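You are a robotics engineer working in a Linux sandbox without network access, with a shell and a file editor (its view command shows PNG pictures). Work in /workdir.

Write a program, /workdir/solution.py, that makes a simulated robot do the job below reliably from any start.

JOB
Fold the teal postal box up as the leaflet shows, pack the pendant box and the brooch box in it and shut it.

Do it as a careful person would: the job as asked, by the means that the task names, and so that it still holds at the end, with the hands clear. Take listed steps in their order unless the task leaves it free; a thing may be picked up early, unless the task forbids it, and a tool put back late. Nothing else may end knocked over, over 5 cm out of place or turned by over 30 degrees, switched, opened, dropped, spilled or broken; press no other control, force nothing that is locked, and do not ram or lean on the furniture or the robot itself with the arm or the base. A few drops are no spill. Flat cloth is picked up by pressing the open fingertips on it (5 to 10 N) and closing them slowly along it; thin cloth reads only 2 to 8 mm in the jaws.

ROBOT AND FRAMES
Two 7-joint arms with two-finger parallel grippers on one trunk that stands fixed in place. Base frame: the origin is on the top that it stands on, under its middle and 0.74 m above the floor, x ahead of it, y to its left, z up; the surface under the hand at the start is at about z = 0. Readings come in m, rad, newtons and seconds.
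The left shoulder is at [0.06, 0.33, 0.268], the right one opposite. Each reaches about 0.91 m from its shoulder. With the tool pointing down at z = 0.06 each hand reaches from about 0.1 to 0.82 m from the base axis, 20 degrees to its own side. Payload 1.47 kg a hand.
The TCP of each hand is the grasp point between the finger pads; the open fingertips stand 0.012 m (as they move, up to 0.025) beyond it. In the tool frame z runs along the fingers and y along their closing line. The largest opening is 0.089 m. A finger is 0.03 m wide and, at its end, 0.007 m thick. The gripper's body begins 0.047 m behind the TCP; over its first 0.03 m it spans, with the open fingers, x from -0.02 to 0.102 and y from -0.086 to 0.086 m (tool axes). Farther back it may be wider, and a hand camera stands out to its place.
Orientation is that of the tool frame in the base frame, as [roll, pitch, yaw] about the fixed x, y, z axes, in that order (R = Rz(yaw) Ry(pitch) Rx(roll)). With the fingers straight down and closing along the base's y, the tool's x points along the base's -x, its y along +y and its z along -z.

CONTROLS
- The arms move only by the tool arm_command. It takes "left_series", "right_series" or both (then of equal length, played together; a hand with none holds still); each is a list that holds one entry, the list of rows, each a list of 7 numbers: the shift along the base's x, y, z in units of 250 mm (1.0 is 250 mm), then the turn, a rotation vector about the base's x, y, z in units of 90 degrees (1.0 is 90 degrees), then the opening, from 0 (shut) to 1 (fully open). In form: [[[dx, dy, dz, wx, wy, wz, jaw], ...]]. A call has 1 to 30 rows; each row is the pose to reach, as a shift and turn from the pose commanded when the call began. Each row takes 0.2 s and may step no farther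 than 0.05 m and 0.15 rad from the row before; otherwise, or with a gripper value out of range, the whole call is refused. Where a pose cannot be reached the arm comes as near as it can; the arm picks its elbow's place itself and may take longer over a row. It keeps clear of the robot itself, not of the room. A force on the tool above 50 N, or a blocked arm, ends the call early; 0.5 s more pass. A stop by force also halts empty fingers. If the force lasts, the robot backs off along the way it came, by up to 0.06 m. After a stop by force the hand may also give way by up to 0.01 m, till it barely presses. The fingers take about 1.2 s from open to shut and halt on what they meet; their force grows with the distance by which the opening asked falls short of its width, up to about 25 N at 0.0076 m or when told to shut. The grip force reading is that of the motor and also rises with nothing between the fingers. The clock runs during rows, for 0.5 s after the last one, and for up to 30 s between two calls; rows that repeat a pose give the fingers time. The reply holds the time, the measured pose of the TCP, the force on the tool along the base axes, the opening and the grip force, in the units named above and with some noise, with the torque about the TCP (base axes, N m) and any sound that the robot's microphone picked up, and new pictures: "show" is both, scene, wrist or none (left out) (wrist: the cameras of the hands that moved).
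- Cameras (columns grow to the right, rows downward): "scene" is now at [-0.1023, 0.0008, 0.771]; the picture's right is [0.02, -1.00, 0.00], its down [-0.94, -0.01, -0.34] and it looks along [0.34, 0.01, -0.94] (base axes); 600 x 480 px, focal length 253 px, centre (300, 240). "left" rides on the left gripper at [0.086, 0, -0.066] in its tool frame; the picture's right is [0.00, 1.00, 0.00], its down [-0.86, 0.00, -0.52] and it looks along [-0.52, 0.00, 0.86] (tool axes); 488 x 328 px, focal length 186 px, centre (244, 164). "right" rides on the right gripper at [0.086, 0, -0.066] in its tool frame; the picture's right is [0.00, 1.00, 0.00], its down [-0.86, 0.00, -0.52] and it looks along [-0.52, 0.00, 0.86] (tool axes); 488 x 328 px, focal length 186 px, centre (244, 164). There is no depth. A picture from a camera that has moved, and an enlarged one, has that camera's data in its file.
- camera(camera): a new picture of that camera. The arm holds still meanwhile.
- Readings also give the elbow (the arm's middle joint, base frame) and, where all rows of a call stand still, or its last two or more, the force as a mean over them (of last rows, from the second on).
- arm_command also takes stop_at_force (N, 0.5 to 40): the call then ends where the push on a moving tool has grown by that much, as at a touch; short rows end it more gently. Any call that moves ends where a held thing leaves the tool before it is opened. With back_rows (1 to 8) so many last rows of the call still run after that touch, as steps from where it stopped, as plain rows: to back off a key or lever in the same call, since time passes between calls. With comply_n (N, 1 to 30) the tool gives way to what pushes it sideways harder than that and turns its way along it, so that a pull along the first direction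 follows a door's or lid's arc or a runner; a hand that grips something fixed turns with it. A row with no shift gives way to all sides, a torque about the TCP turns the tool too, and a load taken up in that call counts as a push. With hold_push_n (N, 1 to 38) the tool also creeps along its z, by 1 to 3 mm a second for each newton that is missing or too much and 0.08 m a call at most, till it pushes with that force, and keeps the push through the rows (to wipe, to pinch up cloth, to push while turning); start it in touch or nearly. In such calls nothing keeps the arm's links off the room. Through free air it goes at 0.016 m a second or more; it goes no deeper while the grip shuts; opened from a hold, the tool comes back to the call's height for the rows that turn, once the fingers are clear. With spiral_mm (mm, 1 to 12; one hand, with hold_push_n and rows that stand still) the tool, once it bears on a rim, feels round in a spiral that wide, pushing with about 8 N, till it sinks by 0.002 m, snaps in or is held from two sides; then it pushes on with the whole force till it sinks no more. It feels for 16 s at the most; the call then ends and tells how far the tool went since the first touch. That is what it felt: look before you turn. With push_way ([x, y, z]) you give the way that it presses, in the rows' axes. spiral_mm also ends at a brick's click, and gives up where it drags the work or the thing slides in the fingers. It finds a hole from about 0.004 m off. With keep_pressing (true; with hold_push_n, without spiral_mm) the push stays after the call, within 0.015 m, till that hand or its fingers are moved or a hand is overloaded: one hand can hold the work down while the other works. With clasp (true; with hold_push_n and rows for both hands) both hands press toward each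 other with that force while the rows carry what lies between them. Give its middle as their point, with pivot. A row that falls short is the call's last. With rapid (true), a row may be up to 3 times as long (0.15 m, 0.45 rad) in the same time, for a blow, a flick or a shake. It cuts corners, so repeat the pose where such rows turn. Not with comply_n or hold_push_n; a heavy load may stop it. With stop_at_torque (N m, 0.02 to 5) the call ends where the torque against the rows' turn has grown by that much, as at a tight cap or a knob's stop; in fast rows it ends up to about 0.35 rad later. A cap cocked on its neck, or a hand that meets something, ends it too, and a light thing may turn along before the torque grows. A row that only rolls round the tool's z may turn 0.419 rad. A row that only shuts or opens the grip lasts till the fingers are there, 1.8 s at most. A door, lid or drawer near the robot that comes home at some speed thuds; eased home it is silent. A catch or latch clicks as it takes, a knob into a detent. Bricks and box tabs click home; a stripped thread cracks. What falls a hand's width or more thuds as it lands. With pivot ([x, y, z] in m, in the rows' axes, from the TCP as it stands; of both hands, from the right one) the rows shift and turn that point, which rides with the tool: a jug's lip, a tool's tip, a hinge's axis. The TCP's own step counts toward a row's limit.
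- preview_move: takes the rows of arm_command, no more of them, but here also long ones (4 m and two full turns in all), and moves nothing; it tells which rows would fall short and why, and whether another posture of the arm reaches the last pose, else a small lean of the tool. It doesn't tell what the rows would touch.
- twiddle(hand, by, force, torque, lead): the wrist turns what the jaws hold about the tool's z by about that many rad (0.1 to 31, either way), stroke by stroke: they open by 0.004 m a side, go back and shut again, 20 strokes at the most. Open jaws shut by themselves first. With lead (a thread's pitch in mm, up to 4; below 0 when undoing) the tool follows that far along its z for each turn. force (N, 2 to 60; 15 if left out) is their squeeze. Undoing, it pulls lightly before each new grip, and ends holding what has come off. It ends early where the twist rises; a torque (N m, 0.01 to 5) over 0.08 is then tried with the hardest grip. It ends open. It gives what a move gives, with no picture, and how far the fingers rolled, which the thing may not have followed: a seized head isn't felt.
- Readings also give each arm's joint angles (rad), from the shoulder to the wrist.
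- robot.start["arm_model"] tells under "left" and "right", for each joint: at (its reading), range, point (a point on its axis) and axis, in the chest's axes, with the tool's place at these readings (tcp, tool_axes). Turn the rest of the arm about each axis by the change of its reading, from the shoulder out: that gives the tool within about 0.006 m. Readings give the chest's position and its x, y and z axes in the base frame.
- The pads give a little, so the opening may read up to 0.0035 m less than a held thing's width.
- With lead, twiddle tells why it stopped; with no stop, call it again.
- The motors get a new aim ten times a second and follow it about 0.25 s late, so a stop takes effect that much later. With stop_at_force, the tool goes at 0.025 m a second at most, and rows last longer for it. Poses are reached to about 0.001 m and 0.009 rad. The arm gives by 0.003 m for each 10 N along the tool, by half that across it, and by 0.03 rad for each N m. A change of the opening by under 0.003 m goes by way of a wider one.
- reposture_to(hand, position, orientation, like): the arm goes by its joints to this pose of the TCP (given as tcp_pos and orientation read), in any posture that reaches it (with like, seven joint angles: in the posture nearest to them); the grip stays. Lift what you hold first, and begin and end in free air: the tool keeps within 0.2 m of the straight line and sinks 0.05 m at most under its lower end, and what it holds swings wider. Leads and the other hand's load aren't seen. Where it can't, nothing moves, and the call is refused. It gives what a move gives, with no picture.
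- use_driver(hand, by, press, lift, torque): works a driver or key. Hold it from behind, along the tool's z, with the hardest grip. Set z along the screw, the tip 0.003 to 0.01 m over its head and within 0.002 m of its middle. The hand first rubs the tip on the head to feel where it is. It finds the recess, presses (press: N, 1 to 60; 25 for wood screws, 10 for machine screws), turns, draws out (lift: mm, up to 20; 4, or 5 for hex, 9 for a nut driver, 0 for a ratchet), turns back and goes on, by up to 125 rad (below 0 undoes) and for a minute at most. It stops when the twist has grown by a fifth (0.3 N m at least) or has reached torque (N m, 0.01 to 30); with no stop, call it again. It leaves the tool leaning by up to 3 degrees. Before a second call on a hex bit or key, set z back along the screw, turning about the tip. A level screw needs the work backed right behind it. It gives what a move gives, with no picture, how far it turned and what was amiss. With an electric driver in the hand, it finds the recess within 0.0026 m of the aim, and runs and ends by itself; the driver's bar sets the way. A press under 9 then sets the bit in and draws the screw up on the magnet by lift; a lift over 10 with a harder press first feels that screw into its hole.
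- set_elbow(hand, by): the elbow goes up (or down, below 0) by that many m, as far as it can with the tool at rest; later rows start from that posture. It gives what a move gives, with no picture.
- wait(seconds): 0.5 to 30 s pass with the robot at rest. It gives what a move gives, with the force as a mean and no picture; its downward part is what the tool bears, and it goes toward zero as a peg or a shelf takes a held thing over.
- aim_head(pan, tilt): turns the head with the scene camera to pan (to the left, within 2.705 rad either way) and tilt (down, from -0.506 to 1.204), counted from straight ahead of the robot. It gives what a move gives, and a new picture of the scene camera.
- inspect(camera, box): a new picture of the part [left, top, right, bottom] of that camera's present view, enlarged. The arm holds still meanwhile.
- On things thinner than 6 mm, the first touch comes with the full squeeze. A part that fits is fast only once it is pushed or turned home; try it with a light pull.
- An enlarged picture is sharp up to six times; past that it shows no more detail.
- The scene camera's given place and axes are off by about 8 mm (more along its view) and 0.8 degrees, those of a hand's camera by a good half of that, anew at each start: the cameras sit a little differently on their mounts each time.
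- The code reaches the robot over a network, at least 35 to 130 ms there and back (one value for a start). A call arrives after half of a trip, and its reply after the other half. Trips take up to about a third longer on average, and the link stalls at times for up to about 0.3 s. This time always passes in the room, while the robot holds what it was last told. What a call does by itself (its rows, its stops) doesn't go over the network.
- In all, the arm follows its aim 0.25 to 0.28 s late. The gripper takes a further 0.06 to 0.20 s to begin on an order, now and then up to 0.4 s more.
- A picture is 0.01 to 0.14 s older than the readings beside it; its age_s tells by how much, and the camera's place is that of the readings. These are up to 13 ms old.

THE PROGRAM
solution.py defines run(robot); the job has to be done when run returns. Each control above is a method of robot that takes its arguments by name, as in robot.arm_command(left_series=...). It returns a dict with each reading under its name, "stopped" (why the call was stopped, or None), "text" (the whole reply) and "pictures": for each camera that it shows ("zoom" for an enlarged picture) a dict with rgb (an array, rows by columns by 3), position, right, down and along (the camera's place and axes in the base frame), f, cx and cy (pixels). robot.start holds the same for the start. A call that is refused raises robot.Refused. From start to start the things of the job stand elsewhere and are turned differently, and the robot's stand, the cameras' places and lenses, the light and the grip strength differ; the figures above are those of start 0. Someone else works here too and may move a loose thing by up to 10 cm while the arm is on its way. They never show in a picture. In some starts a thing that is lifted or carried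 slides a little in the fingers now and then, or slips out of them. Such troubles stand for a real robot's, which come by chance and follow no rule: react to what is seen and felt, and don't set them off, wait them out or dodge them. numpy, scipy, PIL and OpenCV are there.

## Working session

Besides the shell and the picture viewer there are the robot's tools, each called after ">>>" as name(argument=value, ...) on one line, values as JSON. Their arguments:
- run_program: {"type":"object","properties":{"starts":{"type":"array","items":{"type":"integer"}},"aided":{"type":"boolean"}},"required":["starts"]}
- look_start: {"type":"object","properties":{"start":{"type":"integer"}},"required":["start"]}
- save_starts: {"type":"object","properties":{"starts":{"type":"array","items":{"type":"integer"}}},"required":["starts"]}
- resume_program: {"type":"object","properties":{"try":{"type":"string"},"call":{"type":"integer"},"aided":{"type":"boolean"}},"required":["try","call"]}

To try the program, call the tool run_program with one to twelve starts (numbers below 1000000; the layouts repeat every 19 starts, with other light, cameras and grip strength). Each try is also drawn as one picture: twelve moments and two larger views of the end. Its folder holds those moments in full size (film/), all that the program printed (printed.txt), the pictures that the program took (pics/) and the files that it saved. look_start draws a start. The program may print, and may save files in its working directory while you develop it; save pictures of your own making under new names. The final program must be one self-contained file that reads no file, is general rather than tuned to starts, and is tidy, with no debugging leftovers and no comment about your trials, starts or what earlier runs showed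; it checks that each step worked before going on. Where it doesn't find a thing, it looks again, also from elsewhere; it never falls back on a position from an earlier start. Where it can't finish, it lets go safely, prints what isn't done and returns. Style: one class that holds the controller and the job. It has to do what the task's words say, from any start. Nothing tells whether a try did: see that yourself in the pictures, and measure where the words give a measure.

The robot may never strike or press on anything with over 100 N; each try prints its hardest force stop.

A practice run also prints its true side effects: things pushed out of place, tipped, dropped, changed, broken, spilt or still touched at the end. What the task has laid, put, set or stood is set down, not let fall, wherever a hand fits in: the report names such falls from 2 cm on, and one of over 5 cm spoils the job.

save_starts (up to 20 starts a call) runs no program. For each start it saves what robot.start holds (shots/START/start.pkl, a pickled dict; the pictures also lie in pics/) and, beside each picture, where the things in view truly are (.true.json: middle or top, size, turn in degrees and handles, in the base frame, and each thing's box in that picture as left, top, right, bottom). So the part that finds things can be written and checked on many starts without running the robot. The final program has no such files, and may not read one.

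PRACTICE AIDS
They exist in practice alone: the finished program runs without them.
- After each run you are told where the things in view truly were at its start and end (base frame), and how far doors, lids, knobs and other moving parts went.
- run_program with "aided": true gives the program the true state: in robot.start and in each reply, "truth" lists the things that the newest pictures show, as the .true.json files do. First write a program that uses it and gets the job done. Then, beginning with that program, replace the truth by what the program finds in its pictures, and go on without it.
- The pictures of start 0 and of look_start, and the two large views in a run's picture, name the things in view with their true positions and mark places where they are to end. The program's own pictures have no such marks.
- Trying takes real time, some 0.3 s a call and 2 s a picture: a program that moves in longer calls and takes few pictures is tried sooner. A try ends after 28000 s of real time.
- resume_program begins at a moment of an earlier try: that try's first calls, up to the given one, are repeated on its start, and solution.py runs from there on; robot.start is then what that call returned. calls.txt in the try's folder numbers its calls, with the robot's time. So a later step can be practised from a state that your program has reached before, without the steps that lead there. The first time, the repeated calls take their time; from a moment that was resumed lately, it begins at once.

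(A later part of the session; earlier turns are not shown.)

```bash
cd /workdir && cat src/h_tasks.py
```

```text
    # Holding and touching

    def hover(self, shape=None):
        """A height at which the fingers clear the box."""
        return max(100, *(self.surface(BOX, folds={**(shape or {}), 'reared': reared})[:, 2].max()
                          + 30 for reared in (0, 1)))

    @staticmethod
    def holds_at(spots, aways):
        """Kinds of hold, leaning away or upright, each at all of some spots, the best first."""
        kinds = [(away + behind, away, lean, 44) for away in aways
                 for behind, lean in ((0, 24), (0, 12), (180, 18))]
        kinds += [(camera, 0, 0, 24) for camera in (0, 90, 180, 270)]
        return [[touching((*spot, CARD), UP, tool(*kind), opening) for spot in spots]
                for *kind, opening in kinds]

    def with_holds(self, works, shapes, holds):
        """Options that pair each path with holds that keep clear of it and of the box."""
        points = np.concatenate([self.surface(BOX, folds=shapes[i]) for i in (1, -1)])
        standing = as_balls(points[points[:, 2] > 14])
        height = max(self.hover(shapes[i]) for i in (0, -1))
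        holds = [[[raised(hold, height), hold] for hold in kind
                  if gap(self.hand_balls(hold), standing) > -3
                  and (self.hand_balls(hold)[4:] @ [0, 0, 1, -1]).min() > 8] for kind in holds]
        options = []
        for path, act in works:
            busy = np.array([self.hand_balls(point) for point in spaced(path, 40, 15)])
            for kind in holds:
                options += [Option(hold, path, act) for hold in kind
                            if gap(self.hand_balls(hold[1]), busy).min() > 3
                            and gap(self.hand_balls(hold[0]), busy[[0, -1]]).min() > 3][:1]
        return options

    def hold(self, hand, path, against=None, force=28, steady=False):
        """Press the box down with one hand, braced against a push that is to come.

        A steady hold is kept by the robot's force control, so that it outlasts a stop.
        """
        self.go(hand, path[:1])
        self.go(hand, [lifted(path[-1], 8)], 14)
        depth = force / 7
        for _ in range(4):
            self.go(hand, [lifted(path[-1], -depth)], 4, rest=2)
            lack = force - self.force(hand)[2]
            if abs(lack) < 3:
                break
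            depth += np.clip(lack / max((force - lack) / depth, 2.5), -3, 6)
        pinned = self.measured(hand).tip
        if lack > 0.3 * force or abs(pinned[2] - path[-1].tip[2]) > 7:
            raise Setback(f'the {hand} hand does not hold the box down')
        if against is not None:
            brace = np.clip((self.force(hand) + 6 * against) * [1, 1, 0] / 1.3, -10, 10)
            self.go(hand, [path[-1]._replace(tip=path[-1].tip + brace - 1.2 * depth * UP)], 2, rest=2)
            self.note(BOX, self.pose + (self.measured(hand).tip - pinned) * [1, 1, 0])
        if steady:
            self.move(hand, [self.aim[hand]], rest=3, hold_push_n=force, keep_pressing=True,
                      push_way=[0, 0, -1])

    def bite(self, hand, edge, out, camera, force):
        """Press the sides of the fingers against an edge on the table, so as to lift it.

        Gives how far out the edge really is, and how far in and up the hand must aim from there.
        """
        def at(outside, height):
            return [touching(edge + outside * out + height * UP, out, tool(camera), 25)]

        self.go(hand, at(8, 60) + at(8, 8))
        self.go(hand, at(8, -0.5), 4, rest=2)
        idle, start = self.force(hand) @ out, self.tip(hand)
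        if self.measured(hand).tip[2] > 1.8:
            raise Setback('the fingers came down on the card')
        for outside in (-3, -6, -9):
            self.go(hand, at(outside, -0.5), 3, rest=2)
            if self.force(hand) @ out - idle > 3:
                break
        else:
            raise Setback('no edge was felt')
        shift, depth, height = 8 + (self.tip(hand) - start) @ out, force / 2.2, -1.5
        for _ in range(5):
            self.go(hand, at(shift - depth, height), 2, rest=3)
            lack, support = force + idle - self.force(hand) @ out, self.force(hand)[2]
            above = (self.tip(hand) - start)[2]
            if abs(lack) < 2 and above < 0.6 and support < 5:
                break
            depth += np.clip(lack / 2, -3, 3)
            height += -above - 0.5 if above > 0.4 else np.clip((support - 2) / 4, 0, 3)
        return shift, depth, height + 0.5

    def pinch(self, hand, width):
        self.set_jaws(hand, 0, rest=3)
        found = self.measured(hand).opening
        if not width - 5 < found < width + 3:
            raise Setback(f'the fingers closed to {found:.0f} mm, not to {width:.0f} mm')

    # Folding a panel up from the table

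    @staticmethod
    def arc(hinge, outward, length, camera, angle, depth=0, lift=0):
        """Where the fingers push a panel: on its edge till it stands, then on its face."""
        out = np.r_[ray(outward), 0]
        axes = tool(camera, outward, np.interp(angle, (60, 130), (0, 10)))
        if angle <= 90:
            far = length * cos(angle) + 1.5 * sin(angle) - depth * np.interp(angle, (30, 70), (1, 0))
            high = (length * sin(angle) - np.interp(angle, (0, 40, 90), (0, 2, 12 if length < 60 else 5))
                    + lift * np.interp(angle, (40, 70), (1, 0)))
            return touching(hinge + far * out + high * UP, out, axes, 25)
        normal = out * sin(angle) - UP * cos(angle)
        return touching(hinge + (out * cos(angle) + UP * sin(angle)) * (length - 12)
                        + 1.5 * (normal + UP), normal, axes, 25)

    def fold_task(self, crease, outward, length, end, least, holds, shape, force=14, dwell=1,
                  offsets=(0,)):
        """Fold a crease so far that it keeps at least some angle when it has sprung back."""
        reared = float(PANELS[crease].hinge[1] > 60)
        shapes = [shape] + [{**shape, 'reared': reared, crease: angle}
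                            for angle in (*range(0, min(end, 110), 12), 0.6 * (end - 15))]
        options, out = [], np.r_[ray(outward), 0]
        for offset in offsets:
            aside = offset * ray(outward + 90)
            hinge = np.r_[PANELS[crease].hinge + aside, 0]
            works = []
            for camera in (outward, outward + 180):
                arc = partial(self.arc, hinge, outward, length, camera)
                path = [arc(0, -8), arc(45), arc(min(end, 90)), arc(end), arc(0.5 * end - 20, -12)]
                works.append(([raised(path[0], self.hover(shape)), *path,
                               raised(path[-1], self.hover(shapes[-1]))],
                              partial(self.fold, crease, hinge, outward, length, camera, end,
                                      force, dwell)))
            options += self.with_holds(works, shapes, [
                [hold._replace(tip=hold.tip + np.r_[aside, 0]) for hold in kind] for kind in holds])
        return Task(f'fold the {crease}', options, shapes, shape[crease] >= least)

    def fold(self, crease, hinge, outward, length, camera, end, force, dwell, hand, hold):
        out, start = np.r_[ray(outward), 0], self.folds[crease]
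        self.hold(OTHER[hand], hold, out)
        shift = depth = lift = 0
        low = length * sin(start) < 18
        if low:
            shift, depth, lift = self.bite(hand, hinge + length * cos(start) * out, out, camera,
                                           force if start < 8 else force / 2)
        arc = partial(self.arc, hinge + shift * out, outward, length, camera)
        if not low:
            entry = lifted(arc(start, -12), -8)
            self.go(hand, [raised(entry, self.hover()), entry, lifted(arc(start), -8)], 20)
        angles = [angle for angle in (*range(5, 50, 5), *range(50, end, 10), end)
                  if angle > min(start + 3, end - 1)]
        self.go(hand, [arc(angle, depth, lift) for angle in angles if angle <= 90],
                5 if length < 60 else 10, rest=1)
        if end > 90:
            self.go(hand, [arc(angle) for angle in angles if angle > 90], 10, rest=1)
        self.call('wait', seconds=dwell)
        loose = 0.5 * end - 20
        back = [arc(angle, 0, -5) for angle in np.arange(end - 12, loose, -12)] + [arc(loose, -12)]
        self.go(hand, [point._replace(opening=30) for point in back], 15)

    def side_task(self, name, shape):
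        s = SIDE[name]
        holds = self.holds_at([(-u * s, 0) for u in (20, 35, 50, 62)], [90 + 90 * s])
        return self.fold_task(f'{name} side', 90 - 90 * s, 44.5, 142, 72, holds, shape, dwell=8,
                              offsets=(0, 30, -30))

    def wing_task(self, name, shape):
        s = SIDE[name]
        holds = self.holds_at([(-u * s, 181) for u in (20, 35, 50, 60)], [90 + 90 * s])
        return self.fold_task(f'{name} wing', 90 - 90 * s, 36.5, 172, 84, holds, shape)

    def flap_task(self, shape):
        """The flap is left springy, for its rubbing on the inner wall keeps the lid shut."""
        holds = self.holds_at([(0, v) for v in (165, 150, 135, 124)], [270])
        return self.fold_task('flap', 90, 37, 100, 38, holds, shape)

    def back_wall_task(self, shape):
        """The back crease is the stiffest, so the body is reared up against the pinned wall."""
        holds = [[touching((0, 95, CARD), UP, tool(90, 90, 38), 20)]]
        return self.fold_task('back wall', 270, 129.5, 84, 25, holds, shape, force=9, dwell=8)

    # The ears

    def ear_path(self, s, t, camera, angle, outside=0):
        """Where the shut fingers push an ear, low down, so as not to bend the side out."""
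        axes = tool(camera)
        along = np.array([-s * sin(angle), t * cos(angle), 0])
        normal = np.array([s * cos(angle), t * sin(angle), 0])
        x, y = np.abs(normal @ axes[:, :2])
        thick = max(15 * x + 10.5 * y, 8 * x + 16.5 * y)
        return way([89 * s, 61 * t, 12] + 38 * along + (1.5 + outside + thick) * normal, axes, 8)

    def ear_task(self, name, which, least, shape):
        s, t, crease = SIDE[name], 1 if which == 'back' else -1, f'{name} {which} ear'
        end = 168 if which == 'back' else 142
        shapes = [shape] + [{**shape, crease: angle} for angle in (*range(0, 110, 12), 0.52 * end)]
        start, works = max(shape[crease] - 25, 0), []
        for camera in 90 - 90 * s + np.array([0, 90, -90, 180]):
            at = partial(self.ear_path, s, t, camera)
            entry = at(start, 22 if start < 20 else 3)
            path = [raised(entry, 100), entry, at(90), at(end), at(55), raised(at(55), 100)]
            works.append((path, partial(self.ear, at, entry, start, end)))
        spots = [(-35 * s, 0), (-55 * s, 0), (-55 * s, -30 * t), (0, -30 * t), (-50 * s, 150)]
        options = self.with_holds(works, shapes, self.holds_at(spots, [90 + 90 * s, 180 + 90 * t]))
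        return Task(f'fold the {crease}', options, shapes, shape[crease] >= least)

    def ear(self, at, entry, start, end, hand, hold):
        self.hold(OTHER[hand], hold, force=18)
        self.go(hand, [raised(entry, 100), entry], 30)
        self.go(hand, [at(angle) for angle in (*np.arange(start, end, 15), end)], 12, rest=3)
        self.go(hand, [at(angle) for angle in (*range(end - 20, 60, -20), 55)], 25)

    # The front wall

    @staticmethod
    def front_edge(wall, top):
        """The lower corner of the inner wall's free edge, with its two creases bent."""
        far, high = (45.2 * ray(wall) + 6.5 * ray(wall + top / 2) + 43 * ray(wall + top)
                     + 1.5 * ray(wall + top - 90))
        return np.array([0, -64 - far, 1.5 + high])

    def curl_task(self, shape):
        """Lift the front off the table and curl it, far enough for the fingers to take it."""
        shapes = [shape] + [{**shape, 'front wall': wall, 'wall top': top}
                            for wall in (0, 13, 40, 26) for top in (0, 20, 65, 43)]
        out, works = np.array([0, -1, 0]), []
        for camera in (270, 90):
            over = [touching((0, v, z), out, tool(camera, 270, 20), 25) for v, z in
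                    ((-85, 66), (-50, 68), (-36, 62), (-50, 72), (-90, 72), (-150, 70))]
            start = touching((0, -166, 0), out, tool(camera), 25)
            works.append(([raised(start, 100), start, *over[::2], raised(over[-1], 100)],
                          partial(self.curl, camera, over)))
        options = self.with_holds(works, shapes, self.holds_at([(0, 38), (0, 48)], [90]))
        done = shape['front wall'] > 9 and shape['front wall'] + shape['wall top'] > 55
        return Task('curl the front wall', options, shapes, done)

    def curl(self, camera, over, hand, hold):
        out = np.array([0, -1, 0])
        self.hold(OTHER[hand], hold, out)
        edge = self.front_edge(self.folds['front wall'], self.folds['wall top'])
        if edge[2] < 18:
            path = []
            shift, depth, lift = self.bite(hand, edge * [1, 1, 0], out, camera,
                                           11 if edge[2] < 6 else 6)
        else:
            shift, depth, lift = 0, 0, -8
            path = [touching(edge + far * out + lift * UP, out, tool(camera), 25)
                    for far in (12, -5)]
            self.go(hand, [raised(path[0], 100), path[0]])
        for angle in (3, 6, 9, 12, 16, 20, 25, 30):
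            point = self.front_edge(angle, 2 * angle)
            if point[1] > edge[1] + 6 or edge[2] < 6:
                point += ((shift - depth * np.interp(angle, (10, 25), (1, 0.6))) * out
                          + (lift - max(angle - 10, 0) / 2) * UP)
                path.append(touching(point, out, tool(camera, 270, max(angle - 12, 0) * 0.8), 25))
        self.go(hand, path, 3)
        self.go(hand, over[:3], 6)
        self.go(hand, over[3:], 15)

    def lock_task(self, shape):
        """Stand the front wall up, roll the inner wall over the ears and seat its tabs."""
        locked = {**shape, 'front wall': 90, 'wall top': 85, 'inner wall': 95,
                  **{f'{name} {part}': 90 for name in SIDE for part in ('side', 'front ear')}}
        shapes = [shape] + [{**shape, 'front wall': wall, 'wall top': top, 'inner wall': inner}
                            for wall in (30, 50, 70) for top, inner in ((45, 0), (45, 25), (50, 50))]
        works = []
        for camera in (0, 180):
            path = [way((0, -64 - far, z), tool(camera, 270, lean), opening,
                        (0, cos(camera) * opening / 2)) for far, z, lean, opening in (
                (122, 100, 40, 42), (120, 14, 40, 42), (100, 14, 40, 42), (85, 23, 40, 42),
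                (60, 36, 40, 42), (12, 36, 40, 42), (3.5, 36, 40, 42), (3.5, 30, 38, 42),
                (3.5, 24, 35, 42), (2.5, 26, 26, 42), (2, 26, 18, 38), (2, 25, 9, 34),
                (2, 24, 0, 30), (2, 18, 0, 30), (2, 12, 0, 26), (2, 6, 0, 26))]
            works.append(([*path[:2], path[6], path[-1], raised(path[-1], 100)],
                          partial(self.lock, path)))
        options = self.with_holds(works, shapes + [locked], self.holds_at([(0, 38), (0, 48)], [90]))
        done = shape['front wall'] > 80 and shape['wall top'] + shape['inner wall'] > 165
        return Task('lock the front wall', options, shapes + [locked], done)

    def lock(self, path, hand, hold):
        def upright(v, z, opening):
            return way((0, v, z), path[-1].axes, opening)

        self.hold(OTHER[hand], hold, steady=True)
        self.find(BOX, self.views(), anywhere=False)
        self.go(hand, path[:2], 30)
        self.go(hand, path[2:], 10, 5)
        self.rise(OTHER[hand], 60)
        self.go(hand, [upright(-57, 6, 18), upright(-60, 7, 0)], 2, rest=3)
        self.pinch(hand, 9.5)
        self.go(hand, [upright(-60.5, 7, 30)], rest=1)
        self.go(hand, [upright(-60.5, 56, 30), upright(-53, 56, 4)], rest=2)
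        self.go(hand, [upright(-53, 43, 4)], 3, rest=2)

    # Setting the body down, and shutting the lid

    def lower_task(self, shape):
        """Rock the reared body back onto its floor, by one of its sides."""
        top, options = shape['back wall'], []
        for ahead, s, camera in itertools.product((0.5, 0, 1), (1, -1), (90, 270)):
            path = [way(turn((-angle, 0, 0)) @ (87 * s, -74, 22) + (0, 64, 1.5),
                        tool(camera, 90, angle - ahead * top), 36) for angle in np.linspace(top, 0, 6)]
            entry, leave = (point._replace(tip=point.tip - 50 * point.axes[:, 2])
                            for point in (path[0], path[-1]))
            path = [raised(entry, self.hover(shape)), entry, *path, leave, lifted(leave, 60)]
            options.append(Option(None, path, partial(self.lower, path)))
        shapes = [{**shape, 'reared': reared} for reared in (shape['reared'], 0.5, 0)]
        return Task('set the body down', options, shapes, not shape['reared'])

    def lower(self, path, hand, _):
        self.go(hand, path[:3], 20)
        self.pinch(hand, CARD)
        self.go(hand, [point._replace(opening=0) for point in path[3:-2]], 6, 3, holding=True)
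        self.set_jaws(hand, 36)
        self.go(hand, path[-2:], 20)

    @staticmethod
    def lid_path(u, camera, wall, lid):
        """The stretches of the way that shuts the lid, with the open fingers astride it.

        The rear finger pushes the lid over; the front one bends the flap and guides it in.
        """
        def on_lid(wall, slope, far):
            return (64, 1.5) + 45.3 * ray(wall) + far * ray(slope) + 1.5 * ray(slope - 90)

        def finger(point, lean, opening=88, which=1):
            return way((u, *point), tool(camera, 90, lean), opening,
                       (0, -which * cos(camera) * opening / 2))

        def pushing(slope, wall=None):
            slopes = (60, 70, 80, 90, 100, 110, 120, 130, 140, 148)
            usual, far, lean = (np.interp(slope, slopes, values) for values in (
                (60, 68, 76, 82, 86, 88, 90, 90, 90, 90), (101, 98, 92, 84, 76, 70, 68, 68, 68, 68),
                (28, 28, 28, 28, 27, 26, 24, 21, 17, 14)))
            wall = min(usual, slope) if wall is None else wall
            if slope <= 62:
                return finger(on_lid(wall, slope, 119.2) - 18 * ray(62), 28)
            return finger(on_lid(wall, slope, far), lean)

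        def bending(wall, slope, flap):
            rear = on_lid(wall, slope, 68)
            front = (on_lid(wall, slope, 117.7) - 1.5 * ray(slope - 90) + 29 * ray(slope + flap)
                     + 1.5 * ray(slope + flap - 90))
            run, climb = rear - front
            return finger(rear, -np.degrees(np.arctan2(climb, run)), np.hypot(run, climb))

        start = pushing(wall + lid, wall)
        start = start._replace(tip=start.tip + 10 * np.r_[0, ray(-28)])
        entry = start._replace(tip=start.tip - 65 * start.axes[:, 2])
        over = [pushing(slope) for slope in (*range(20, 150, 10), 148) if slope > wall + lid + 3]
        bend = [bending(*angles) for angles in
                ((89, 148, 47), (89, 148, 60), (89, 148, 72), (88, 149, 85), (87, 152, 97))]
        guide = [finger((v, z), lean, 56, -1) for v, z, lean in (
            (-47, 63, -11), (-47, 54, -15), (-48, 52, -10), (-50, 52, -5), (-56, 52, -2),
            (-64, 56, 8), (-90, 58, 12))]
        return [lifted(entry, 30), entry, start], over, bend, guide

    def shut_task(self, shape):
        options = []
        for s in (1, -1):
            hold = way((-25 * s, -70, 44), tool(270, 270, 32), 50)
            for camera in (90 - 90 * s,):
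                stretches = self.lid_path(48 * s, camera, shape['back wall'], shape['lid'])
                path = [*stretches[0], *stretches[1][::3], *stretches[3][1::5],
                        stretches[3][-1]._replace(tip=np.array([110 * s, -50, 110]))]
                options.append(Option([raised(hold, 130), hold], path,
                                      partial(self.shut, stretches, path[-1])))
        shapes = [shape] + [{**shape, 'back wall': wall, 'lid': lid}
                            for wall in (35, 50, 65, 80) for lid in (0, 20, 40, 60)]
        shapes += [{**shape, 'back wall': 88, 'lid': lid, 'flap': flap}
                   for lid, flap in ((60, 50), (75, 75), (85, 60), (92, 88))]
        done = shape['back wall'] + shape['lid'] > 174 and shape['flap'] > 70
        return Task('shut the lid', options, shapes, done)

    def shut(self, stretches, away, hand, hold):
        entry, over, bend, guide = stretches
        self.hold(OTHER[hand], hold, force=22, steady=True)
        self.go(hand, entry, 20, rest=2)
        self.go(hand, over, 8)
        self.go(hand, bend, 3, 2, rest=2)
        self.go(hand, guide, 2.5, 2, rest=2)
        self.call('wait', seconds=15)
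        self.go(hand, [lifted(guide[-1], 15)], 4)
        self.go(hand, [away])
```

```bash
cd /workdir && cat src/i_job.py src/z_dev.py
```

```text
    # Looking

    def views(self, cameras=('scene', *HANDS)):
        return [self.see(camera) for camera in cameras]

    def head_view(self, pan):
        return self.see('scene', self.call('aim_head', pan=pan, tilt=1.2)['pictures']['scene'])

    def look(self, thing=BOX, shapes=(), **cameras):
        """Bring a thing's pose up to date, if need be by searching from elsewhere.

        Gives how far it is from where it was thought to be; no end far if the arms had to move.
        """
        thought = self.poses[thing]
        if self.find(thing, self.views(**cameras), shapes):
            return np.inf if thought is None else pose_distance(thought, self.poses[thing])
        for skip in range(0, 10, 2):
            self.rest(skip)
            views = [self.head_view(pan) for pan in ((0.6, -0.6, 0.0) if skip else (0.0,))]
            if self.find(thing, views + self.views(HANDS), shapes):
                return np.inf
        raise Setback(f'the {thing} is not to be seen')

    def survey(self):
        """Find the table, the walls, the leaflet and the things."""
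        pictures = [self.robot.start['pictures']['scene'],
                    self.call('aim_head', pan=0.0, tilt=1.2)['pictures']['scene']]
        for _ in range(2):
            views = [self.see('scene', picture) for picture in pictures]
            self.find_table(views)
        self.find(BOX, views)
        self.find_leaflet(views)
        for item in ITEMS:
            self.find(item, views)
        self.rest()
        if self.pose is None:
            self.look()

    def calibrate(self):
        """Learn how the cameras sit on their mounts, from views of the blank from all sides."""
        for _ in range(3):
            views = [self.see('scene')]
            for hand, (side, height) in itertools.product(HANDS, ((0, 80), (120, 240), (240, 140))):
                paths = [[way((u, v, height), tool(side + aside), OPEN)]
                         for u, v in ((0, 50), (0, 130), (0, -30), (80, 50), (-80, 50))
                         for aside in (0, 35, -35)]
                task = Task('view', [Option(None, path, None) for path in paths], [self.folds], False)
                plan = self.rate(task, self.pose[None], 30, [hand])[1][0]
                if plan and self.approach(plan.postures, plan.balls):
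                    views.append(self.see(hand))
            self.rest()
            views = [self.masked(view, BOX) for view in (*views, self.see('scene'))]
            fit = self.refine(BOX, views, self.pose, cameras=list(self.mounts),
                              reaches=(24, 12, 8, 5, 3, 2))
            self.dev('calibrated', fit)
            if fit.quality > 0.7:
                self.note(BOX, fit.pose)
                views = [self.see('scene'), views[0]]
                self.find_table(views)
                self.find_leaflet(views)
                return
            self.mounts = {camera: np.zeros(6) for camera in self.mounts}
            self.look()
        raise Setback('the cameras do not agree on where the blank is')

    # Moving the small boxes

    def transfer_plans(self, item, spots, bearings, costs, base):
        """Plans, the best first, to take a small box to a spot: hand, posture, balls, way, end."""
        start, (width, length, _) = self.poses[item], ITEMS[item]
        things = np.concatenate([self.surface(thing, pose)[::2] for thing, pose in self.poses.items()
                                 if thing != item and pose is not None])
        shares = np.linspace(0, 1, 14)[:, None, None]
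        ignore = [item, *self.contents()]
        for lean, style in itertools.product((0, 25, 42), STYLES):
            found = []
            for hand, camera, back in itertools.product(
                    HANDS, range(90, 450, 90 if length < 70 else 180), {-lean, lean}):
                grip = way((*-back / 5 * ray(camera), 4 + 15 * sin(lean)),
                           tool(camera, camera, back), width + 24)
                pick = [placed(point, start[None]) for point in (raised(grip, 100), grip)]
                if self.track(hand, pick, style, ignore)[2].min() < 5:
                    continue
                changes = wrap(np.subtract(bearings, start[2] + camera))
                changes = [c for c in (*changes, *changes - 360 * np.sign(changes))
                           if abs(c) < (100 if len(bearings) > 2 else 290)]
                cases = np.array(list(itertools.product(range(len(spots)), changes,
                                                        (0, 90, -90, 180, -180))))
                which = cases[:, 0].astype(int)
                shift = np.c_[spots[which] - start[:2], cases[:, 1]]
                aside = shift[:, [1, 0, 2]] * [1, -1, 0] * cases[:, 2:]
                poses = start + shares * shift + np.sin(np.pi * shares) * aside / (
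                    np.linalg.norm(shift[:, :2], axis=1, keepdims=True) + 1)
                heights = np.zeros(poses.shape[:2])
                for level in (5, 20, 49, 100, 160)[::-1]:
                    near = cKDTree(things[things[:, 2] <= level, :2]).query(poses[..., :2])[0]
                    higher = cKDTree(np.r_[things[things[:, 2] > level, :2], [(1e4, 0)]])
                    heights[higher.query(poses[..., :2])[0] > 85] = level + 5
                path = [placed(point, poses[0]) for point in (raised(grip, 100), grip)]
                path += [lifted(placed(grip, pose), height) for pose, height in zip(poses, heights)]
                path += [lifted(placed(grip, poses[-1]), np.full(len(cases), z)) for z in (base, 100)]
                first, balls, room = self.track(hand, path, style, ignore)
                room = np.minimum(room.min(1), 20 - self.beyond_edges(poses).max((0, 2)) - 60)
                score = (costs[which] + np.linalg.norm(np.diff(poses, axis=0), axis=2).sum(0)
                         + 3 * heights.mean(0) - 25 * np.minimum(room, 20) + 1e6 * (room < 5))
                i = score.argmin()
                if room[i] >= 5:
                    found.append((score[i], hand, first[i], balls[i],
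                                  [Way(point.tip[i], point.axes[i], point.opening) for point in path],
                                  poses[-1, i]))
            yield from (plan[1:] for plan in sorted(found, key=lambda plan: plan[0])[:2])

    def transfer(self, item, spots, bearings, costs, base=0):
        """Take a small box to one of some spots, low over the table, and set it down."""
        for _ in range(5):
            for hand, first, balls, path, end in self.transfer_plans(item, spots, bearings, costs, base):
                if self.approach({hand: first}, balls):
                    break
            else:
                raise Setback(f'no hand can take the {item} where it is to go')
            self.move(hand, path[:1], rest=2)
            if self.look(item, cameras=[hand]) < 4:
                break
        else:
            raise Setback(f'the {item} does not stay in its place')
        try:
            self.move(hand, [lifted(path[1], 25)])
            self.move(hand, path[1:2], 5, rest=1, stop_at_force=15)
            self.pinch(hand, ITEMS[item][0])
            shut = [point._replace(opening=0) for point in path]
            self.move(hand, shut[2:-2], 25, 6, holding=True)
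            self.note(item, end)
            self.pinch(hand, ITEMS[item][0])
            self.move(hand, [lifted(shut[-2], 8)], 15, holding=True)
            self.move(hand, shut[-2:-1], 3, rest=2, holding=True)
            self.set_jaws(hand, ITEMS[item][0] + 6)
        finally:
            self.rise(hand, 100)
            self.set_jaws(hand, OPEN)
            self.look(item, cameras=[hand])

    def clear_away(self, item):
        """Set a small box aside, out of the space that the folding needs."""
        def remoteness(spots):
            return np.linalg.norm(spots[..., None, :2] - [self.pose[:2], (260, 0)], axis=-1).min(-1)

        self.look(item, cameras=['scene'])
        spots = np.array(list(itertools.product(range(100, 760, 50), range(-700, 750, 50))), float)
        spots = spots[self.box_room(np.array([(*65 * ray(a), 5) for a in range(0, 360, 45)]),
                                    np.c_[spots, 0 * spots[:, 0]]) > 10]
        poses = np.c_[spots, 0 * spots[:, 0]]
        within = [self.track(hand, [placed(way((0, 0, 4), tool(camera), 76), poses)], STYLES[0],
                             [item])[2][:, 0] > 20 for hand in HANDS for camera in (0, 90, 180, 270)]
        spots = spots[np.sum(within, 0) > 1]
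        costs = 5 * np.maximum(480 - remoteness(spots), 0)
        best = np.argsort(costs + np.linalg.norm(spots - self.poses[item][:2], axis=1))[:30]
        if remoteness(self.poses[item]) < min(400, remoteness(spots[best[0]]) - 40):
            self.transfer(item, spots[best], np.arange(0, 360, 45), costs[best])

    def pack_task(self, item, u, shape):
        paths = [[way((u, 0, z), tool(camera), 60) for z in (self.hover(shape), 7)]
                 for camera in (0, 180)]
        options = [Option(None, path, partial(self.pack, item, u)) for path in paths]
        return Task(f'pack the {item}', options, [shape], item in self.contents())

    def pack(self, item, u, *_):
        self.transfer(item, place(np.array([(u, 0, 0)]), self.pose)[:, :2],
                      self.pose[2] + np.array([0, 180]), np.zeros(1), CARD)

    # Moving the postal box

    def shift(self, stages):
        """Slide the box to a place where the hands can do the next tasks."""
        for item in set(ITEMS) - set(self.contents()):
            self.find(item, self.views(['scene']))
        poses, grips, graph = self.carry_map()
        count, flat = len(poses), grips[0][1].tip[2] <= CARD
        here = pose_distance(poses, self.pose).argmin()
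        target = self.best_place(stages, poses, dijkstra(graph, False, here)[:count])
        print('   shift from', self.pose.round(), 'to', poses[target].round())
        costs, onward = dijkstra(graph, False, target, return_predecessors=True)
        for _ in range(16):
            if pose_distance(self.pose, poses[target]) < (12 if flat else 7):
                return
            detours = np.tile(pose_distance(poses, self.pose), len(grips))
            scores = np.where(detours < 45, 3 * detours + costs[count:], np.inf)
            for node in count + np.argsort(scores)[:min(np.isfinite(scores).sum(), 60)]:
                (hand, grip), leg = grips[node // count - 1], []
                while node >= count:
                    leg.append(poses[node % count])
                    node = onward[node]
                if self.carry(hand, grip, np.array(leg[len(leg) > 1:]), flat):
                    break
            else:
                raise Setback('the box cannot be carried on from here')

    def carry(self, hand, grip, leg, flat):
        """Slide the box through poses, as far as one grip allows; whether it allows any."""
        ends = [placed(point, self.pose[None]) for point in (raised(grip, self.hover()), grip)]
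        first, balls, room = self.track(hand, ends + [placed(grip, pose[None]) for pose in leg],
                                        STYLES[0], self.contents())
        if room[0, :3].min() < 4 or pose_distance(self.pose, leg[-1]) < 5:
            return False
        # Pressed card slips under the fingers, so it is drawn in short pulls.
        fine = (room[0, 2:] > 4) & (pose_distance(leg, self.pose) < (130 if flat else np.inf))
        leg = leg[:max(np.cumprod(fine).sum(), 1)]
        if not self.approach({hand: first[0]}, balls[0, :len(leg) + 2]):
            return False
        if self.look() > 12:
            return True
        try:
            self.go(hand, [raised(grip, self.hover()), lifted(grip, 8 if flat else 45)])
            self.go(hand, [lifted(grip, -2 if flat else 1)], 5 if flat else 12)
            if flat:
                self.move(hand, [self.aim[hand]], rest=3, hold_push_n=12)
                self.move(hand, [placed(grip, pose) for pose in leg], 12, 4, hold_push_n=12)
            else:
                self.pinch(hand, CARD)
                shut = lifted(grip, 1)._replace(opening=0)
                self.move(hand, [placed(shut, pose) for pose in leg], 16, 5, rest=1, holding=True)
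                self.set_jaws(hand, grip.opening)
            self.note(BOX, self.pose + pose_change(self.pose, leg[-1]) * (0.6 if flat else 1))
        finally:
            self.rise(hand, self.hover())
            self.look()
        return True

    # The job

    def stages(self):
        """The leaflet's steps and the packing, in order; within a stage the order is free."""
        return [
            [partial(self.side_task, name) for name in SIDE],
            [partial(self.ear_task, name, which, 62) for name in SIDE for which in ('front', 'back')],
            [self.curl_task],
            [self.lock_task],
            [partial(self.ear_task, name, 'back', 84) for name in SIDE],
            [self.back_wall_task],
            [partial(self.wing_task, name) for name in SIDE] + [self.flap_task],
            [self.lower_task],
            [partial(self.pack_task, 'pendant box', -30), partial(self.pack_task, 'brooch box', 44)],
            [self.shut_task]]

    def perform(self, task, plan):
        print(f'{task.name} with the {plan.hand} hand')
        if not self.approach(plan.postures, plan.balls):
            raise Setback('the arms find no way past each other')
        if self.look() > 12:
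            return
        try:
            plan.option.act(plan.hand, plan.option.hold)
        finally:
            self.rise(plan.hand, plan.option.path[-1].tip[2])
            if plan.option.hold:
                self.rise(OTHER[plan.hand], plan.option.hold[0].tip[2])
            self.look(BOX, task.shapes)

    def work_through(self, stages):
        """Do the first stage's tasks, each till it is seen to be done."""
        for _ in range(6 + 3 * len(stages[0])):
            tasks = [task for task in (build(dict(self.folds)) for build in stages[0])
                     if not task.done]
            if not tasks:
                return
            try:
                for task in tasks:
                    (room,), (plan,) = self.rate(task, self.pose[None], 20)
                    if room > 5:
                        self.perform(task, plan)
                        break
                else:
                    self.shift(stages)
            except Setback as setback:
                print(f'  setback: {setback}')
        raise Setback('could not ' + ' and '.join(task.name for task in tasks))

    @staticmethod
    def persist(step, *arguments):
        """Do a step that helps the job, with a few tries; the job may also do without it."""
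        for _ in range(4):
            try:
                return step(*arguments)
            except Setback as setback:
                print(f'  setback: {setback}')

    def run(self):
        stages = self.stages()
        try:
            self.survey()
            self.calibrate()
            for item in ITEMS:
                self.persist(self.clear_away, item)
            while stages:
                self.work_through(stages)
                stages.pop(0)
            print('The postal box is folded, packed and shut.')
        except Setback as setback:
            print(f'Not done: {setback}.')
        self.rest()


def run(robot):
    BoxFolder(robot).run()


SHORT = {'left side': 'ls', 'right side': 'rs', 'left front ear': 'lfe', 'right front ear': 'rfe', 'left back ear': 'lbe',
         'right back ear': 'rbe', 'front wall': 'fw', 'wall top': 'wt', 'inner wall': 'iw', 'back wall': 'bw', 'lid': 'lid',
         'left wing': 'lw', 'right wing': 'rw', 'flap': 'fl'}
import builtins, os
LOG = open('log.txt', 'w')
def log(*a, show=False):
    builtins.print(*a, file=LOG, flush=True)
    if show: builtins.print(*a)
def print(*a): log(*a, show=' with the ' not in str(a[0]) and 'shift' not in str(a[0]))
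_call = BoxFolder.call
def call(self, control, **arguments):
    reply = _call(self, control, **arguments)
    self.count = getattr(self, 'count', 0) + 1
    if not hasattr(self, 'truth'): self.truth = {}
    if control not in ('camera', 'aim_head'): self.truth = {}
    for t in reply.get('truth') or []:
        if control in ('camera', 'aim_head'):
            self.truth[t['name'].replace('teal postal box', '').strip().replace('lid ', '') or BOX] = t
    if reply.get('stopped'):
        log('   STOP', self.count, reply['stopped'][:70], self.reading['left_force'], self.reading['right_force'], show='held thing' not in reply['stopped'])
    for line in reply['text'].split('\n'):
        if 'heard' in line or 'fell short' in line: log('   !', self.count, line[:120], show='click' not in line)
    if control == 'arm_command' and self.pose is not None:
        h = 'left' if 'left_series' in arguments else 'right'
        builtins.print(self.count, h[0], self.tip(h), f'w{self.measured(h).opening:.0f}', self.force('left'), self.force('right'), file=TRACE, flush=True)
    if control == 'wait' and arguments['seconds'] >= 1 and 'truth' in self.robot.start and PEEK:
        T = {t['name'].replace('teal postal box', '').strip().replace('lid ', ''): t for c in ('scene', *HANDS) for t in self.robot.camera(camera=c).get('truth') or []}
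        self.count += 3
        log('      peek', ' '.join(f"{SHORT[k]}={t['now']:.0f}" for k, t in T.items() if k in SHORT and abs(t['now'] - self.folds[k]) > 8))
    return reply
PEEK = True
TRACE = open('trace.txt', 'w')
def dev(self, thing, fit):
    T = getattr(self, 'truth', {}); q, pose, folds = fit
    out = f'   [{getattr(self, "count", 0)}] {thing[:7]} q{q:.2f}'
    if pose is None: return log(out)
    out += ' %.0f,%.0f,%.0f' % tuple(pose)
    if thing in ITEMS:
        t = T.get(thing)
        if t: out += ' err %.1f %.1f %.1f' % tuple(np.r_[pose[:2] - np.array(t['centre'][:2]) * 1000, wrap(pose[2] - t['yaw'], 90)])
        return log(out)
    if BOX in T:
        yaw = T[BOX]['yaw']; flat = not T[BOX].get('tilt')
        cs = [np.array(T[k]['pivot'][:2]) * 1000 - spin(yaw)[:2, :2] @ m for k, m in
              (('back wall', (0, 64)), ('front wall', (0, -64)), ('left side', (-86.5, 0)), ('right side', (86.5, 0))) if k in T and (flat or k == 'back wall')]
        if flat: cs.append(np.array(T[BOX]['centre'][:2]) * 1000)
        else: out += f' tilt{T[BOX]["tilt"]:.0f}'
        if cs: out += ' err ' + ' '.join(f'{x:.1f}' for x in np.r_[(pose[:2] - np.mean(cs, 0)) @ spin(yaw)[:2, :2], wrap(pose[2] - yaw)])
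    last = self.__dict__.setdefault('last', {})
    for k, a in folds.items():
        t = T.get(k, {}).get('now', np.nan)
        if k in SHORT and (abs(a - last.get(k, 0)) > 6 or abs(a - t) > 7):
            out += f' {SHORT[k]}={a:.0f}' + (f'({t:.0f})' if abs(a - t) > 1.5 else '' if t == t else '?'); last[k] = a
    log(out + (' reared' if folds['reared'] else ''))
BoxFolder.call, BoxFolder.dev = call, dev
np.set_printoptions(precision=1, suppress=True, linewidth=200)
```

```bash
cd /workdir && cat t5.py ed.py dev.py pic.py; cat t3.py; ls runs | tail -8
```

```text
"offline kinematic dry run of the planner"
from dev import *; import sys,traceback
from scipy.spatial.transform import Rotation as Rot
S=load(); W=pickle.load(open('worlds.pkl','rb')); B=S['BoxFolder']; HANDS=S['HANDS']; OTHER=S['OTHER']
class Dry(B):
    worst=(99,); task='start'
    def setq(s,h,q):
        _,_,t,a=s.links(h,q[None]); s.reading=dict(s.reading); s.reading[h+'_joint angles']=list(q); s.reading[h+'_tcp_pos']=t[0]/1000
        s.reading[h+'_orientation']=Rot.from_matrix(a[0]).as_euler('xyz'); s.reading[h+'_gripper_width']=s.aim[h].opening/1000
    def call(s,c,**k):
        s.n+=1
        if c=='reposture_to': s.setq(k['hand'],np.array(k['like']))
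        return {'stopped':None}
    def move(s,h,path,step=40,swing=7,**k):
        q=s.joints(h); s.n+=1
        for p in S['spaced']([s.aim[h],*path],60,15)[1:]:
            q,ok=s.follow(h,q,S['Way'](p.tip[None],p.axes[None],p.opening))
            b=s.balls(h,q,p.opening); I=list(S['ITEMS']); o=s.balls_now(OTHER[h]); gp=S['gap']
            c=dict(room=s.room(b[:,4:],I)[0],own=s.clearance(h,b,I)[0]+5,other=min(gp(b[0,4:17],o[4:]),gp(b[0,17:],o[4:17])),hands=gp(b[0,17:],o[17:])+12,joint=s.joint_room(h,q)[0]*100 if ok[0] else -1)
            k=min(c,key=c.get)
            if c[k]<s.worst[0]: s.worst=(c[k],k,h,q[0],p.tip,s.task,np.argmin([s.room(x[None],I) for x in b[0,4:]])+4)
        s.aim[h]=path[-1]; s.setq(h,q[0])
    def look(s,thing=0,shapes=(),cameras=0):
        if shapes: s.folds=dict(shapes[-1])
        return 0
    def pinch(s,*a): pass
    def find(s,*a,**k): return None
    def see(s,*a): return None
    def hold(s,h,path,*a,**k): s.go(h,path)
    def bite(s,h,e,o,c,f): s.go(h,[S['touching'](e,o,S['tool'](c),25)]); return 0,0,0
    def force(s,h): return np.array([0,-5,0])
    def perform(s,t,p):
        o=p.option; d=lambda w:(int(np.degrees(np.arctan2(w.axes[1,0],w.axes[0,0]))),int(np.degrees(np.arccos(-w.axes[2,2].clip(-1,1)))))
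        if V: print(f'{time.time()-s.t0:4.0f}s',d(o.path[0]),o.hold and (d(o.hold[1]),o.hold[1].tip[:2]),[round(q[2],1) for q in p.postures.values()],end=' ')
        s.task=t.name; super().perform(t,p); s.task='after '+t.name
        if s.worst[0]<4: print('      !!',*s.worst); s.worst=(99,)
V='-v' in sys.argv
if not V:
    import builtins
    S['print']=lambda *a,**k: None if ' with the ' in str(a[0]) else builtins.print(' >',a[-1],end='') if 'shift' in a[0] else builtins.print(*a,**k)
for n in [int(a) for a in sys.argv[1:] if a!='-v'] or IDS:
    Dry.n=0; g=Dry(Fake(n)); g.t0=time.time(); g.__dict__.update(W[n]); print('==',n,g.pose,end='')
    try:
        g.rest()
        for it in S['ITEMS']: g.clear_away(it)
        st=g.stages()
        while st: g.work_through(st); st.pop(0)
        print('   DONE',g.n,f'{time.time()-g.t0:.0f}s')
    except S['Setback'] as e: print('   FAILED',e,f'{time.time()-g.t0:.0f}s')
    sys.stdout.flush()
"edit helpers"
def sub(f,a,b,n=1):
    s=open(f).read(); assert s.count(a)>=1,(f,a)
    if n: assert s.count(a)==n,(f,a,s.count(a))
    open(f,'w').write(s.replace(a,b))
def cut(f,a,b,new):
    s=open(f).read(); i=s.index(a); j=s.index(b,i) if b else len(s); open(f,'w').write(s[:i]+new+s[j:])
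A,B,C,D,E,F,G,H,I,Z=[f'/workdir/src/{n}.py' for n in 'a_head b_class c_arms d_shape e_vision f_motion g_plan h_tasks i_job z_dev'.split()]
"offline helpers"
import glob,pickle,json,sys,time
import numpy as np
np.set_printoptions(precision=1,suppress=True,linewidth=200)
def load(extra=''):
    fs=sorted(glob.glob('/workdir/src/[a-y]*.py')); g={'__name__':'sol'}
    src=''.join(open(f).read() for f in fs); open('/tmp/sol.py','w').write(src)
    exec(compile(src,'/tmp/sol.py','exec'),g); g['BoxFolder'].dev=lambda *a:None; return g
class Fake:
    class Refused(Exception): pass
    def __init__(s,n): s.start=pickle.load(open(f'/workdir/shots/{n}/start.pkl','rb'))
def truth(n,cam='scene'):
    T=json.load(open(f'/workdir/shots/{n}/pics/000_{cam}.true.json')); T=T if isinstance(T,list) else T.get('things',T)
    return {t['name']:t for t in T}
IDS=[i for i in range(19) if i!=15]
def sheet(ims,cols,out='/workdir/pics/a.png'):
    import cv2
    h=max(i.shape[0] for i in ims); w=max(i.shape[1] for i in ims); M=np.zeros((h*((len(ims)+cols-1)//cols),w*cols,3),np.uint8)
    for k,i in enumerate(ims): M[k//cols*h:k//cols*h+i.shape[0],k%cols*w:k%cols*w+i.shape[1]]=i if i.ndim==3 else i[...,None]
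    cv2.imwrite(out,M[...,::-1])
"pic.py RUN call... -> pics/a.png sheet of the pictures taken at those calls"
import glob,sys,cv2
from dev import sheet
def pics(run):
    d=glob.glob(f'/workdir/runs/{int(run):03d}_*')[0]; L=open(d+'/calls.txt').read().split('\n')
    P=sorted(glob.glob(d+'/pics/*.png'),key=lambda p:int(p.split('/')[-1].split('_')[0]))[3:]
    C=[int(l.split()[0]) for l in L if 'camera' in l or 'aim_head' in l]
    return dict(zip(C,P))
if __name__=='__main__':
    M=pics(sys.argv[1]); ims=[cv2.imread(M[int(c)])[...,::-1] for c in sys.argv[2:]]
    sheet(ims,min(len(ims),2 if len(ims)==4 else 3))
def picture(run,c):
    import json
    p=pics(run)[c]; j=json.load(open(p[:-3]+'json')); j['rgb']=cv2.imread(p)[...,::-1].copy(); return p.split('_')[-1][:-4],j
from dev import *; import cv2
S=load(); ims=[]; W={}
for n in IDS:
    t0=time.time(); r=Fake(n); T=truth(n); g=S['BoxFolder'](r); p=r.start['pictures']['scene']; v=g.see('scene',p)
    g.find_table([v]); v=g.see('scene',p); g.poses['postal box']=g.find('postal box',[v]); t1=time.time()
    def err(k,pose,per=360,off=0):
        if pose is None: return 'NONE'
        if k not in T: return '?'+str(pose)
        d=pose-np.r_[np.array(T[k]['centre'][:2])*1000+off,T[k]['yaw']]; d[2]=S['wrap'](d[2],per); return d
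    e=err('teal postal box',g.pose)
    tp=np.r_[np.array(T['teal postal box']['centre'][:2])*1000,T['teal postal box']['yaw']]
    g.find_leaflet([v])
    for k in S['ITEMS']: g.poses[k]=g.find(k,[v])
    lf=None if g.leaflet is None else g.leaflet+np.r_[S['ray'](g.leaflet[2]+90)*96.5,0]
    print(n,g.table,g.edge_heights//1000,'box',e,'leaf',err('postal box leaflet',lf,180),'p',err('pendant box',g.poses['pendant box'],180),'b',err('brooch box',g.poses['brooch box'],90),f'{t1-t0:.1f} {time.time()-t1:.1f}')
    W[n]=dict(table=g.table,edge_heights=g.edge_heights,leaflet=g.leaflet,poses={**g.poses,**{k:np.r_[np.array(T[k]['centre'][:2])*1000,T[k]['yaw']] for k in S['ITEMS']}})
    if n in(0,3,6,7,8,9):
        im=p['rgb'].copy(); im[v.hidden]//=2
        for P in (S['place'](np.array([[600,400,0],[-600,400,0],[-600,-400,0],[600,-400,0]]),g.table),S['place'](np.array([[210,0,0],[-210,0,0],[-210,134,265],[210,134,265]]),g.leaflet)):
            cv2.polylines(im,[g.project(v,P).round().astype('i4')],True,(255,0,0))
        ims.append(im)
sheet(ims,3); pickle.dump(W,open('worlds.pkl','wb'))
053_start18
054_start18
055_start18
056_start18
057_start18
058_start18
059_start0
059_start3
```

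```bash
cd /workdir && cat runs/059_start0/log.txt | cut -c1-170; echo ======; cat runs/059_start3/log.txt | cut -c1-170 | head -60
```

```text
   [1] postal  q0.92 153,-30,-78 err -7.9 -1.9 0.4
   [1] pendant q0.99 246,337,22 err -0.6 10.4 -0.1
   [1] brooch  q0.94 203,-255,13 err -3.2 7.2 -2.2
   [37] calibra q0.89 156,-37,-78 err -0.5 -0.2 0.4
   [39] pendant q0.83 250,331,22 err 3.3 4.0 -0.3
   [46] pendant q0.83 247,327,22 err -0.3 0.4 0.5
   [51] pendant q0.70 246,329,22 err -1.1 1.9 0.2
   [63] pendant q0.99 552,-399,-46 err 0.7 1.2 -0.7
   [64] brooch  q0.96 206,-263,12 err -0.2 -1.0 -2.9
   [71] brooch  q0.74 205,-259,15 err -0.9 2.7 0.1
   [75] brooch  q0.74 205,-260,15 err -0.9 2.5 -0.0
   [81] brooch  q0.85 197,-262,15 err -0.3 2.8 0.1
  setback: the fingers closed to 0 mm, not to 50 mm
   [82] brooch  q0.92 197,-266,16 err 0.3 -1.5 0.7
   [86] brooch  q0.72 194,-265,15 err -3.0 0.3 0.1
   [90] brooch  q0.72 194,-265,15 err -2.9 0.2 0.2
   [102] brooch  q0.74 551,401,0 err -2.9 1.5 0.2
fold the right side with the right hand
   [111] postal  q0.83 156,-37,-77 err -0.4 -0.8 0.5
      peek rs=139 rbe=-9 rfe=-9
   [134] postal  q0.87 155,-37,-78 err -1.0 -0.6 0.3 rs=83
   [135] brooch  q0.00
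   [136] pendant q0.74 581,316,13
   shift from [155. -37. -78.] to [ 255.   13. -168.]
   [142] postal  q0.84 156,-37,-78 err -0.5 0.4 0.3
   [151] postal  q0.85 254,14,-168 err -0.0 -0.6 0.4
fold the left side with the left hand
   [160] postal  q0.81 254,14,-168 err -0.6 -0.8 0.3
      peek ls=137
   [185] postal  q0.81 255,14,-168 err -1.0 -1.1 0.2 ls=82(81)
fold the left front ear with the left hand
   [191] postal  q0.73 254,14,-168 err -0.1 -1.0 0.3
   [203] postal  q0.72 255,14,-168 err 0.2 -1.1 -0.6 lfe=76(74)
fold the left back ear with the right hand
   [212] postal  q0.80 255,15,-167 err 0.1 -1.3 -0.3
   [224] postal  q0.80 255,14,-167 err 0.1 -1.0 -0.3 ls=67 lbe=88
fold the right front ear with the right hand
   [235] postal  q0.71 256,14,-168 err -0.6 -0.9 -0.5
   [247] postal  q0.72 256,13,-168 err -0.4 -1.2 -0.5 rfe=76(74)
fold the right back ear with the right hand
   [255] postal  q0.72 256,14,-168 err -0.6 -1.3 -0.6
   [267] postal  q0.74 257,13,-168 err -0.6 -1.0 -0.5 rbe=90
   [268] brooch  q0.91 556,405,-1 err 2.0 4.8 -0.5
   [269] pendant q0.60 576,-607,143 err 25.0 -206.8 7.5
   shift from [ 257.   13. -168.] to [ 257. -212. -338.]
   [275] postal  q0.75 257,13,-168 err -0.1 -0.8 -0.6
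   [285] postal  q0.77 257,-210,-337 err 0.4 0.7 -0.4
curl the front wall with the right hand
   [294] postal  q0.81 257,-211,-337 err 0.0 -0.5 -0.5
   [316] postal  q0.79 257,-211,-337 err 0.1 0.3 -0.2 fw=26 wt=43
lock the front wall with the right hand
   [323] postal  q0.76 257,-211,-337 err 0.3 -0.1 -0.3
   [332] postal  q0.72 257,-212,-337 err 0.2 0.9 -0.4 ls=75(72)
   STOP 334 stopped in row 26 (right hand): the held thing left the tool; the comm [-1.8, 6.7, 27.2] [2.5, -1.6, -2.0]
   ! 342 heard: click, click
   [347] postal  q0.81 258,-214,-338 err 0.4 0.1 0.2 fw=91 wt=86(83) iw=95 ls=89 lfe=90 rs=90 rfe=90
fold the back wall with the right hand
   [356] postal  q0.78 257,-213,-338 err -0.2 1.2 0.3 wt=91(83)
      peek bw=83 wt=83
   [380] postal  q0.80 258,-213,-338 err 0.0 1.6 0.4 wt=91(83) bw=34
fold the left wing with the right hand
   [390] postal  q0.74 259,-215,-337 err 1.0 -0.3 0.5 wt=93(83)
   STOP 403 stopped in row 6 (right hand): the held thing left the tool; the comma [-0.2, 0.8, 4.3] [-1.5, -1.1, 0.7]
      peek lw=168 wt=83
   [416] postal  q0.68 261,-215,-340 tilt35 err 0.6 0.6 0.0 lfe=96? lw=98(94) reared
fold the right wing with the left hand
   [421] postal  q0.76 258,-216,-341 tilt35 err -2.6 0.6 -0.5 rfe=97? reared
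      peek rw=170
   STOP 440 stopped in row 1 (right hand): the held thing left the tool; the comma [-0.1, -0.3, -0.2] [0.4, -0.3, -0.4]
   [445] postal  q0.70 258,-216,-341 tilt35 err -3.2 0.2 -0.6 rw=95 reared
fold the flap with the left hand
   [454] postal  q0.80 260,-215,-340 tilt35 err -1.0 0.0 -0.1 fw=82(89) reared
   STOP 467 stopped in row 15 (left hand): the held thing left the tool; the comma [-0.2, 2.7, -1.3] [-0.7, -2.2, 8.8]
      peek fl=95
   [481] postal  q0.84 260,-216,-340 tilt35 err -0.4 0.6 -0.2 fw=92(89) fl=55(50) reared
set the body down with the right hand
   [487] postal  q0.79 259,-215,-341 tilt35 err -1.8 1.5 -0.5 lfe=83? rfe=84(90) reared
   [496] postal  q0.68 262,-219,-341 err -0.3 -2.2 0.3 rfe=94(90)
pack the pendant box with the left hand
   [502] postal  q0.60 261,-218,19 err -0.7 -1.1 0.3
   [508] pendant q0.00
   [515] pendant q0.85 556,-403,-46 err 5.2 -3.0 -0.5
   [520] pendant q0.99 550,-400,-46 err -0.5 -0.4 -0.9
   [524] pendant q0.57 551,-401,-45 err -0.3 -0.8 -0.4
   [535] pendant q0.84 231,-228,-71 err -0.9 0.2 0.3
   [539] postal  q0.64 261,-217,19 err -0.9 -0.2 -0.6 wt=86(83)
pack the brooch box with the left hand
   [545] postal  q0.65 260,-215,19 err -0.9 1.5 -0.7 wt=90(83) iw=102(96) rfe=82?
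   [552] brooch  q0.74 551,402,0 err -2.9 1.6 0.2
   [556] brooch  q0.94 554,403,0 err -0.4 2.9 0.3
   [568] brooch  q0.97 303,-201,-71 err 2.9 1.4 -0.7
   [572] postal  q0.63 261,-215,19 err 0.2 1.6 -0.5 rfe=94?
shut the lid with the left hand
   [578] postal  q0.61 260,-216,19 err -1.0 0.8 -0.7 rfe=84?
      peek fl=85 lid=95 bw=87
   [600] postal  q0.82 261,-214,19 err 0.1 1.1 0.3 wt=91(83) bw=87 lid=93(95) fl=89(85)
The postal box is folded, packed and shut.
======
   [1] postal  q0.89 240,263,211 err -7.7 -4.0 -0.4
   [1] pendant q0.96 480,328,101 err 10.4 9.5 -1.3
   [1] brooch  q0.88 80,90,-9 err 3.2 6.5 -0.6
   [40] calibra q0.90 235,257,211 err 0.4 -1.0 -0.1
   [42] pendant q0.99 473,322,100 err 3.5 3.6 -1.7
   [46] pendant q0.87 469,318,102 err -0.9 -0.4 0.2
   [50] pendant q0.88 468,318,103 err -1.5 -0.1 0.9
   [61] pendant q0.83 701,401,92 err -1.1 1.2 1.7
   [62] brooch  q0.98 76,84,-9 err -1.1 -0.1 -0.7
   [69] brooch  q0.80 76,84,-9 err -0.6 -0.2 -0.6
   [80] brooch  q0.74 600,200,90 err 0.6 0.6 -0.2
fold the left side with the left hand
   [88] postal  q0.80 235,256,211 err 0.1 -0.5 -0.0
   STOP 102 stopped in row 7 (left hand): the held thing left the tool; the comman [2.1, 0.8, 1.0] [-0.8, -1.8, 2.3]
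      peek ls=137
   [115] postal  q0.84 234,256,211 err 0.2 -0.4 0.4 ls=81
   [116] pendant q0.91 707,404,91 err 5.3 3.9 1.4
   [117] brooch  q0.00
   shift from [234. 256. 211.] to [409. 256. 151.]
   [122] postal  q0.91 233,256,211 err 0.8 -0.8 0.4
   [131] postal  q0.90 408,257,152 err 0.9 -1.3 0.7
fold the right side with the right hand
  setback: the arms find no way past each other
fold the right side with the right hand
  setback: the arms find no way past each other
fold the right side with the right hand
  setback: the arms find no way past each other
fold the right side with the right hand
  setback: the arms find no way past each other
fold the right side with the right hand
  setback: the arms find no way past each other
fold the right side with the right hand
  setback: the arms find no way past each other
fold the right side with the right hand
  setback: the arms find no way past each other
fold the right side with the right hand
  setback: the arms find no way past each other
fold the right side with the right hand
  setback: the arms find no way past each other
fold the right side with the right hand
  setback: the arms find no way past each other
Not done: could not fold the right side.
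```

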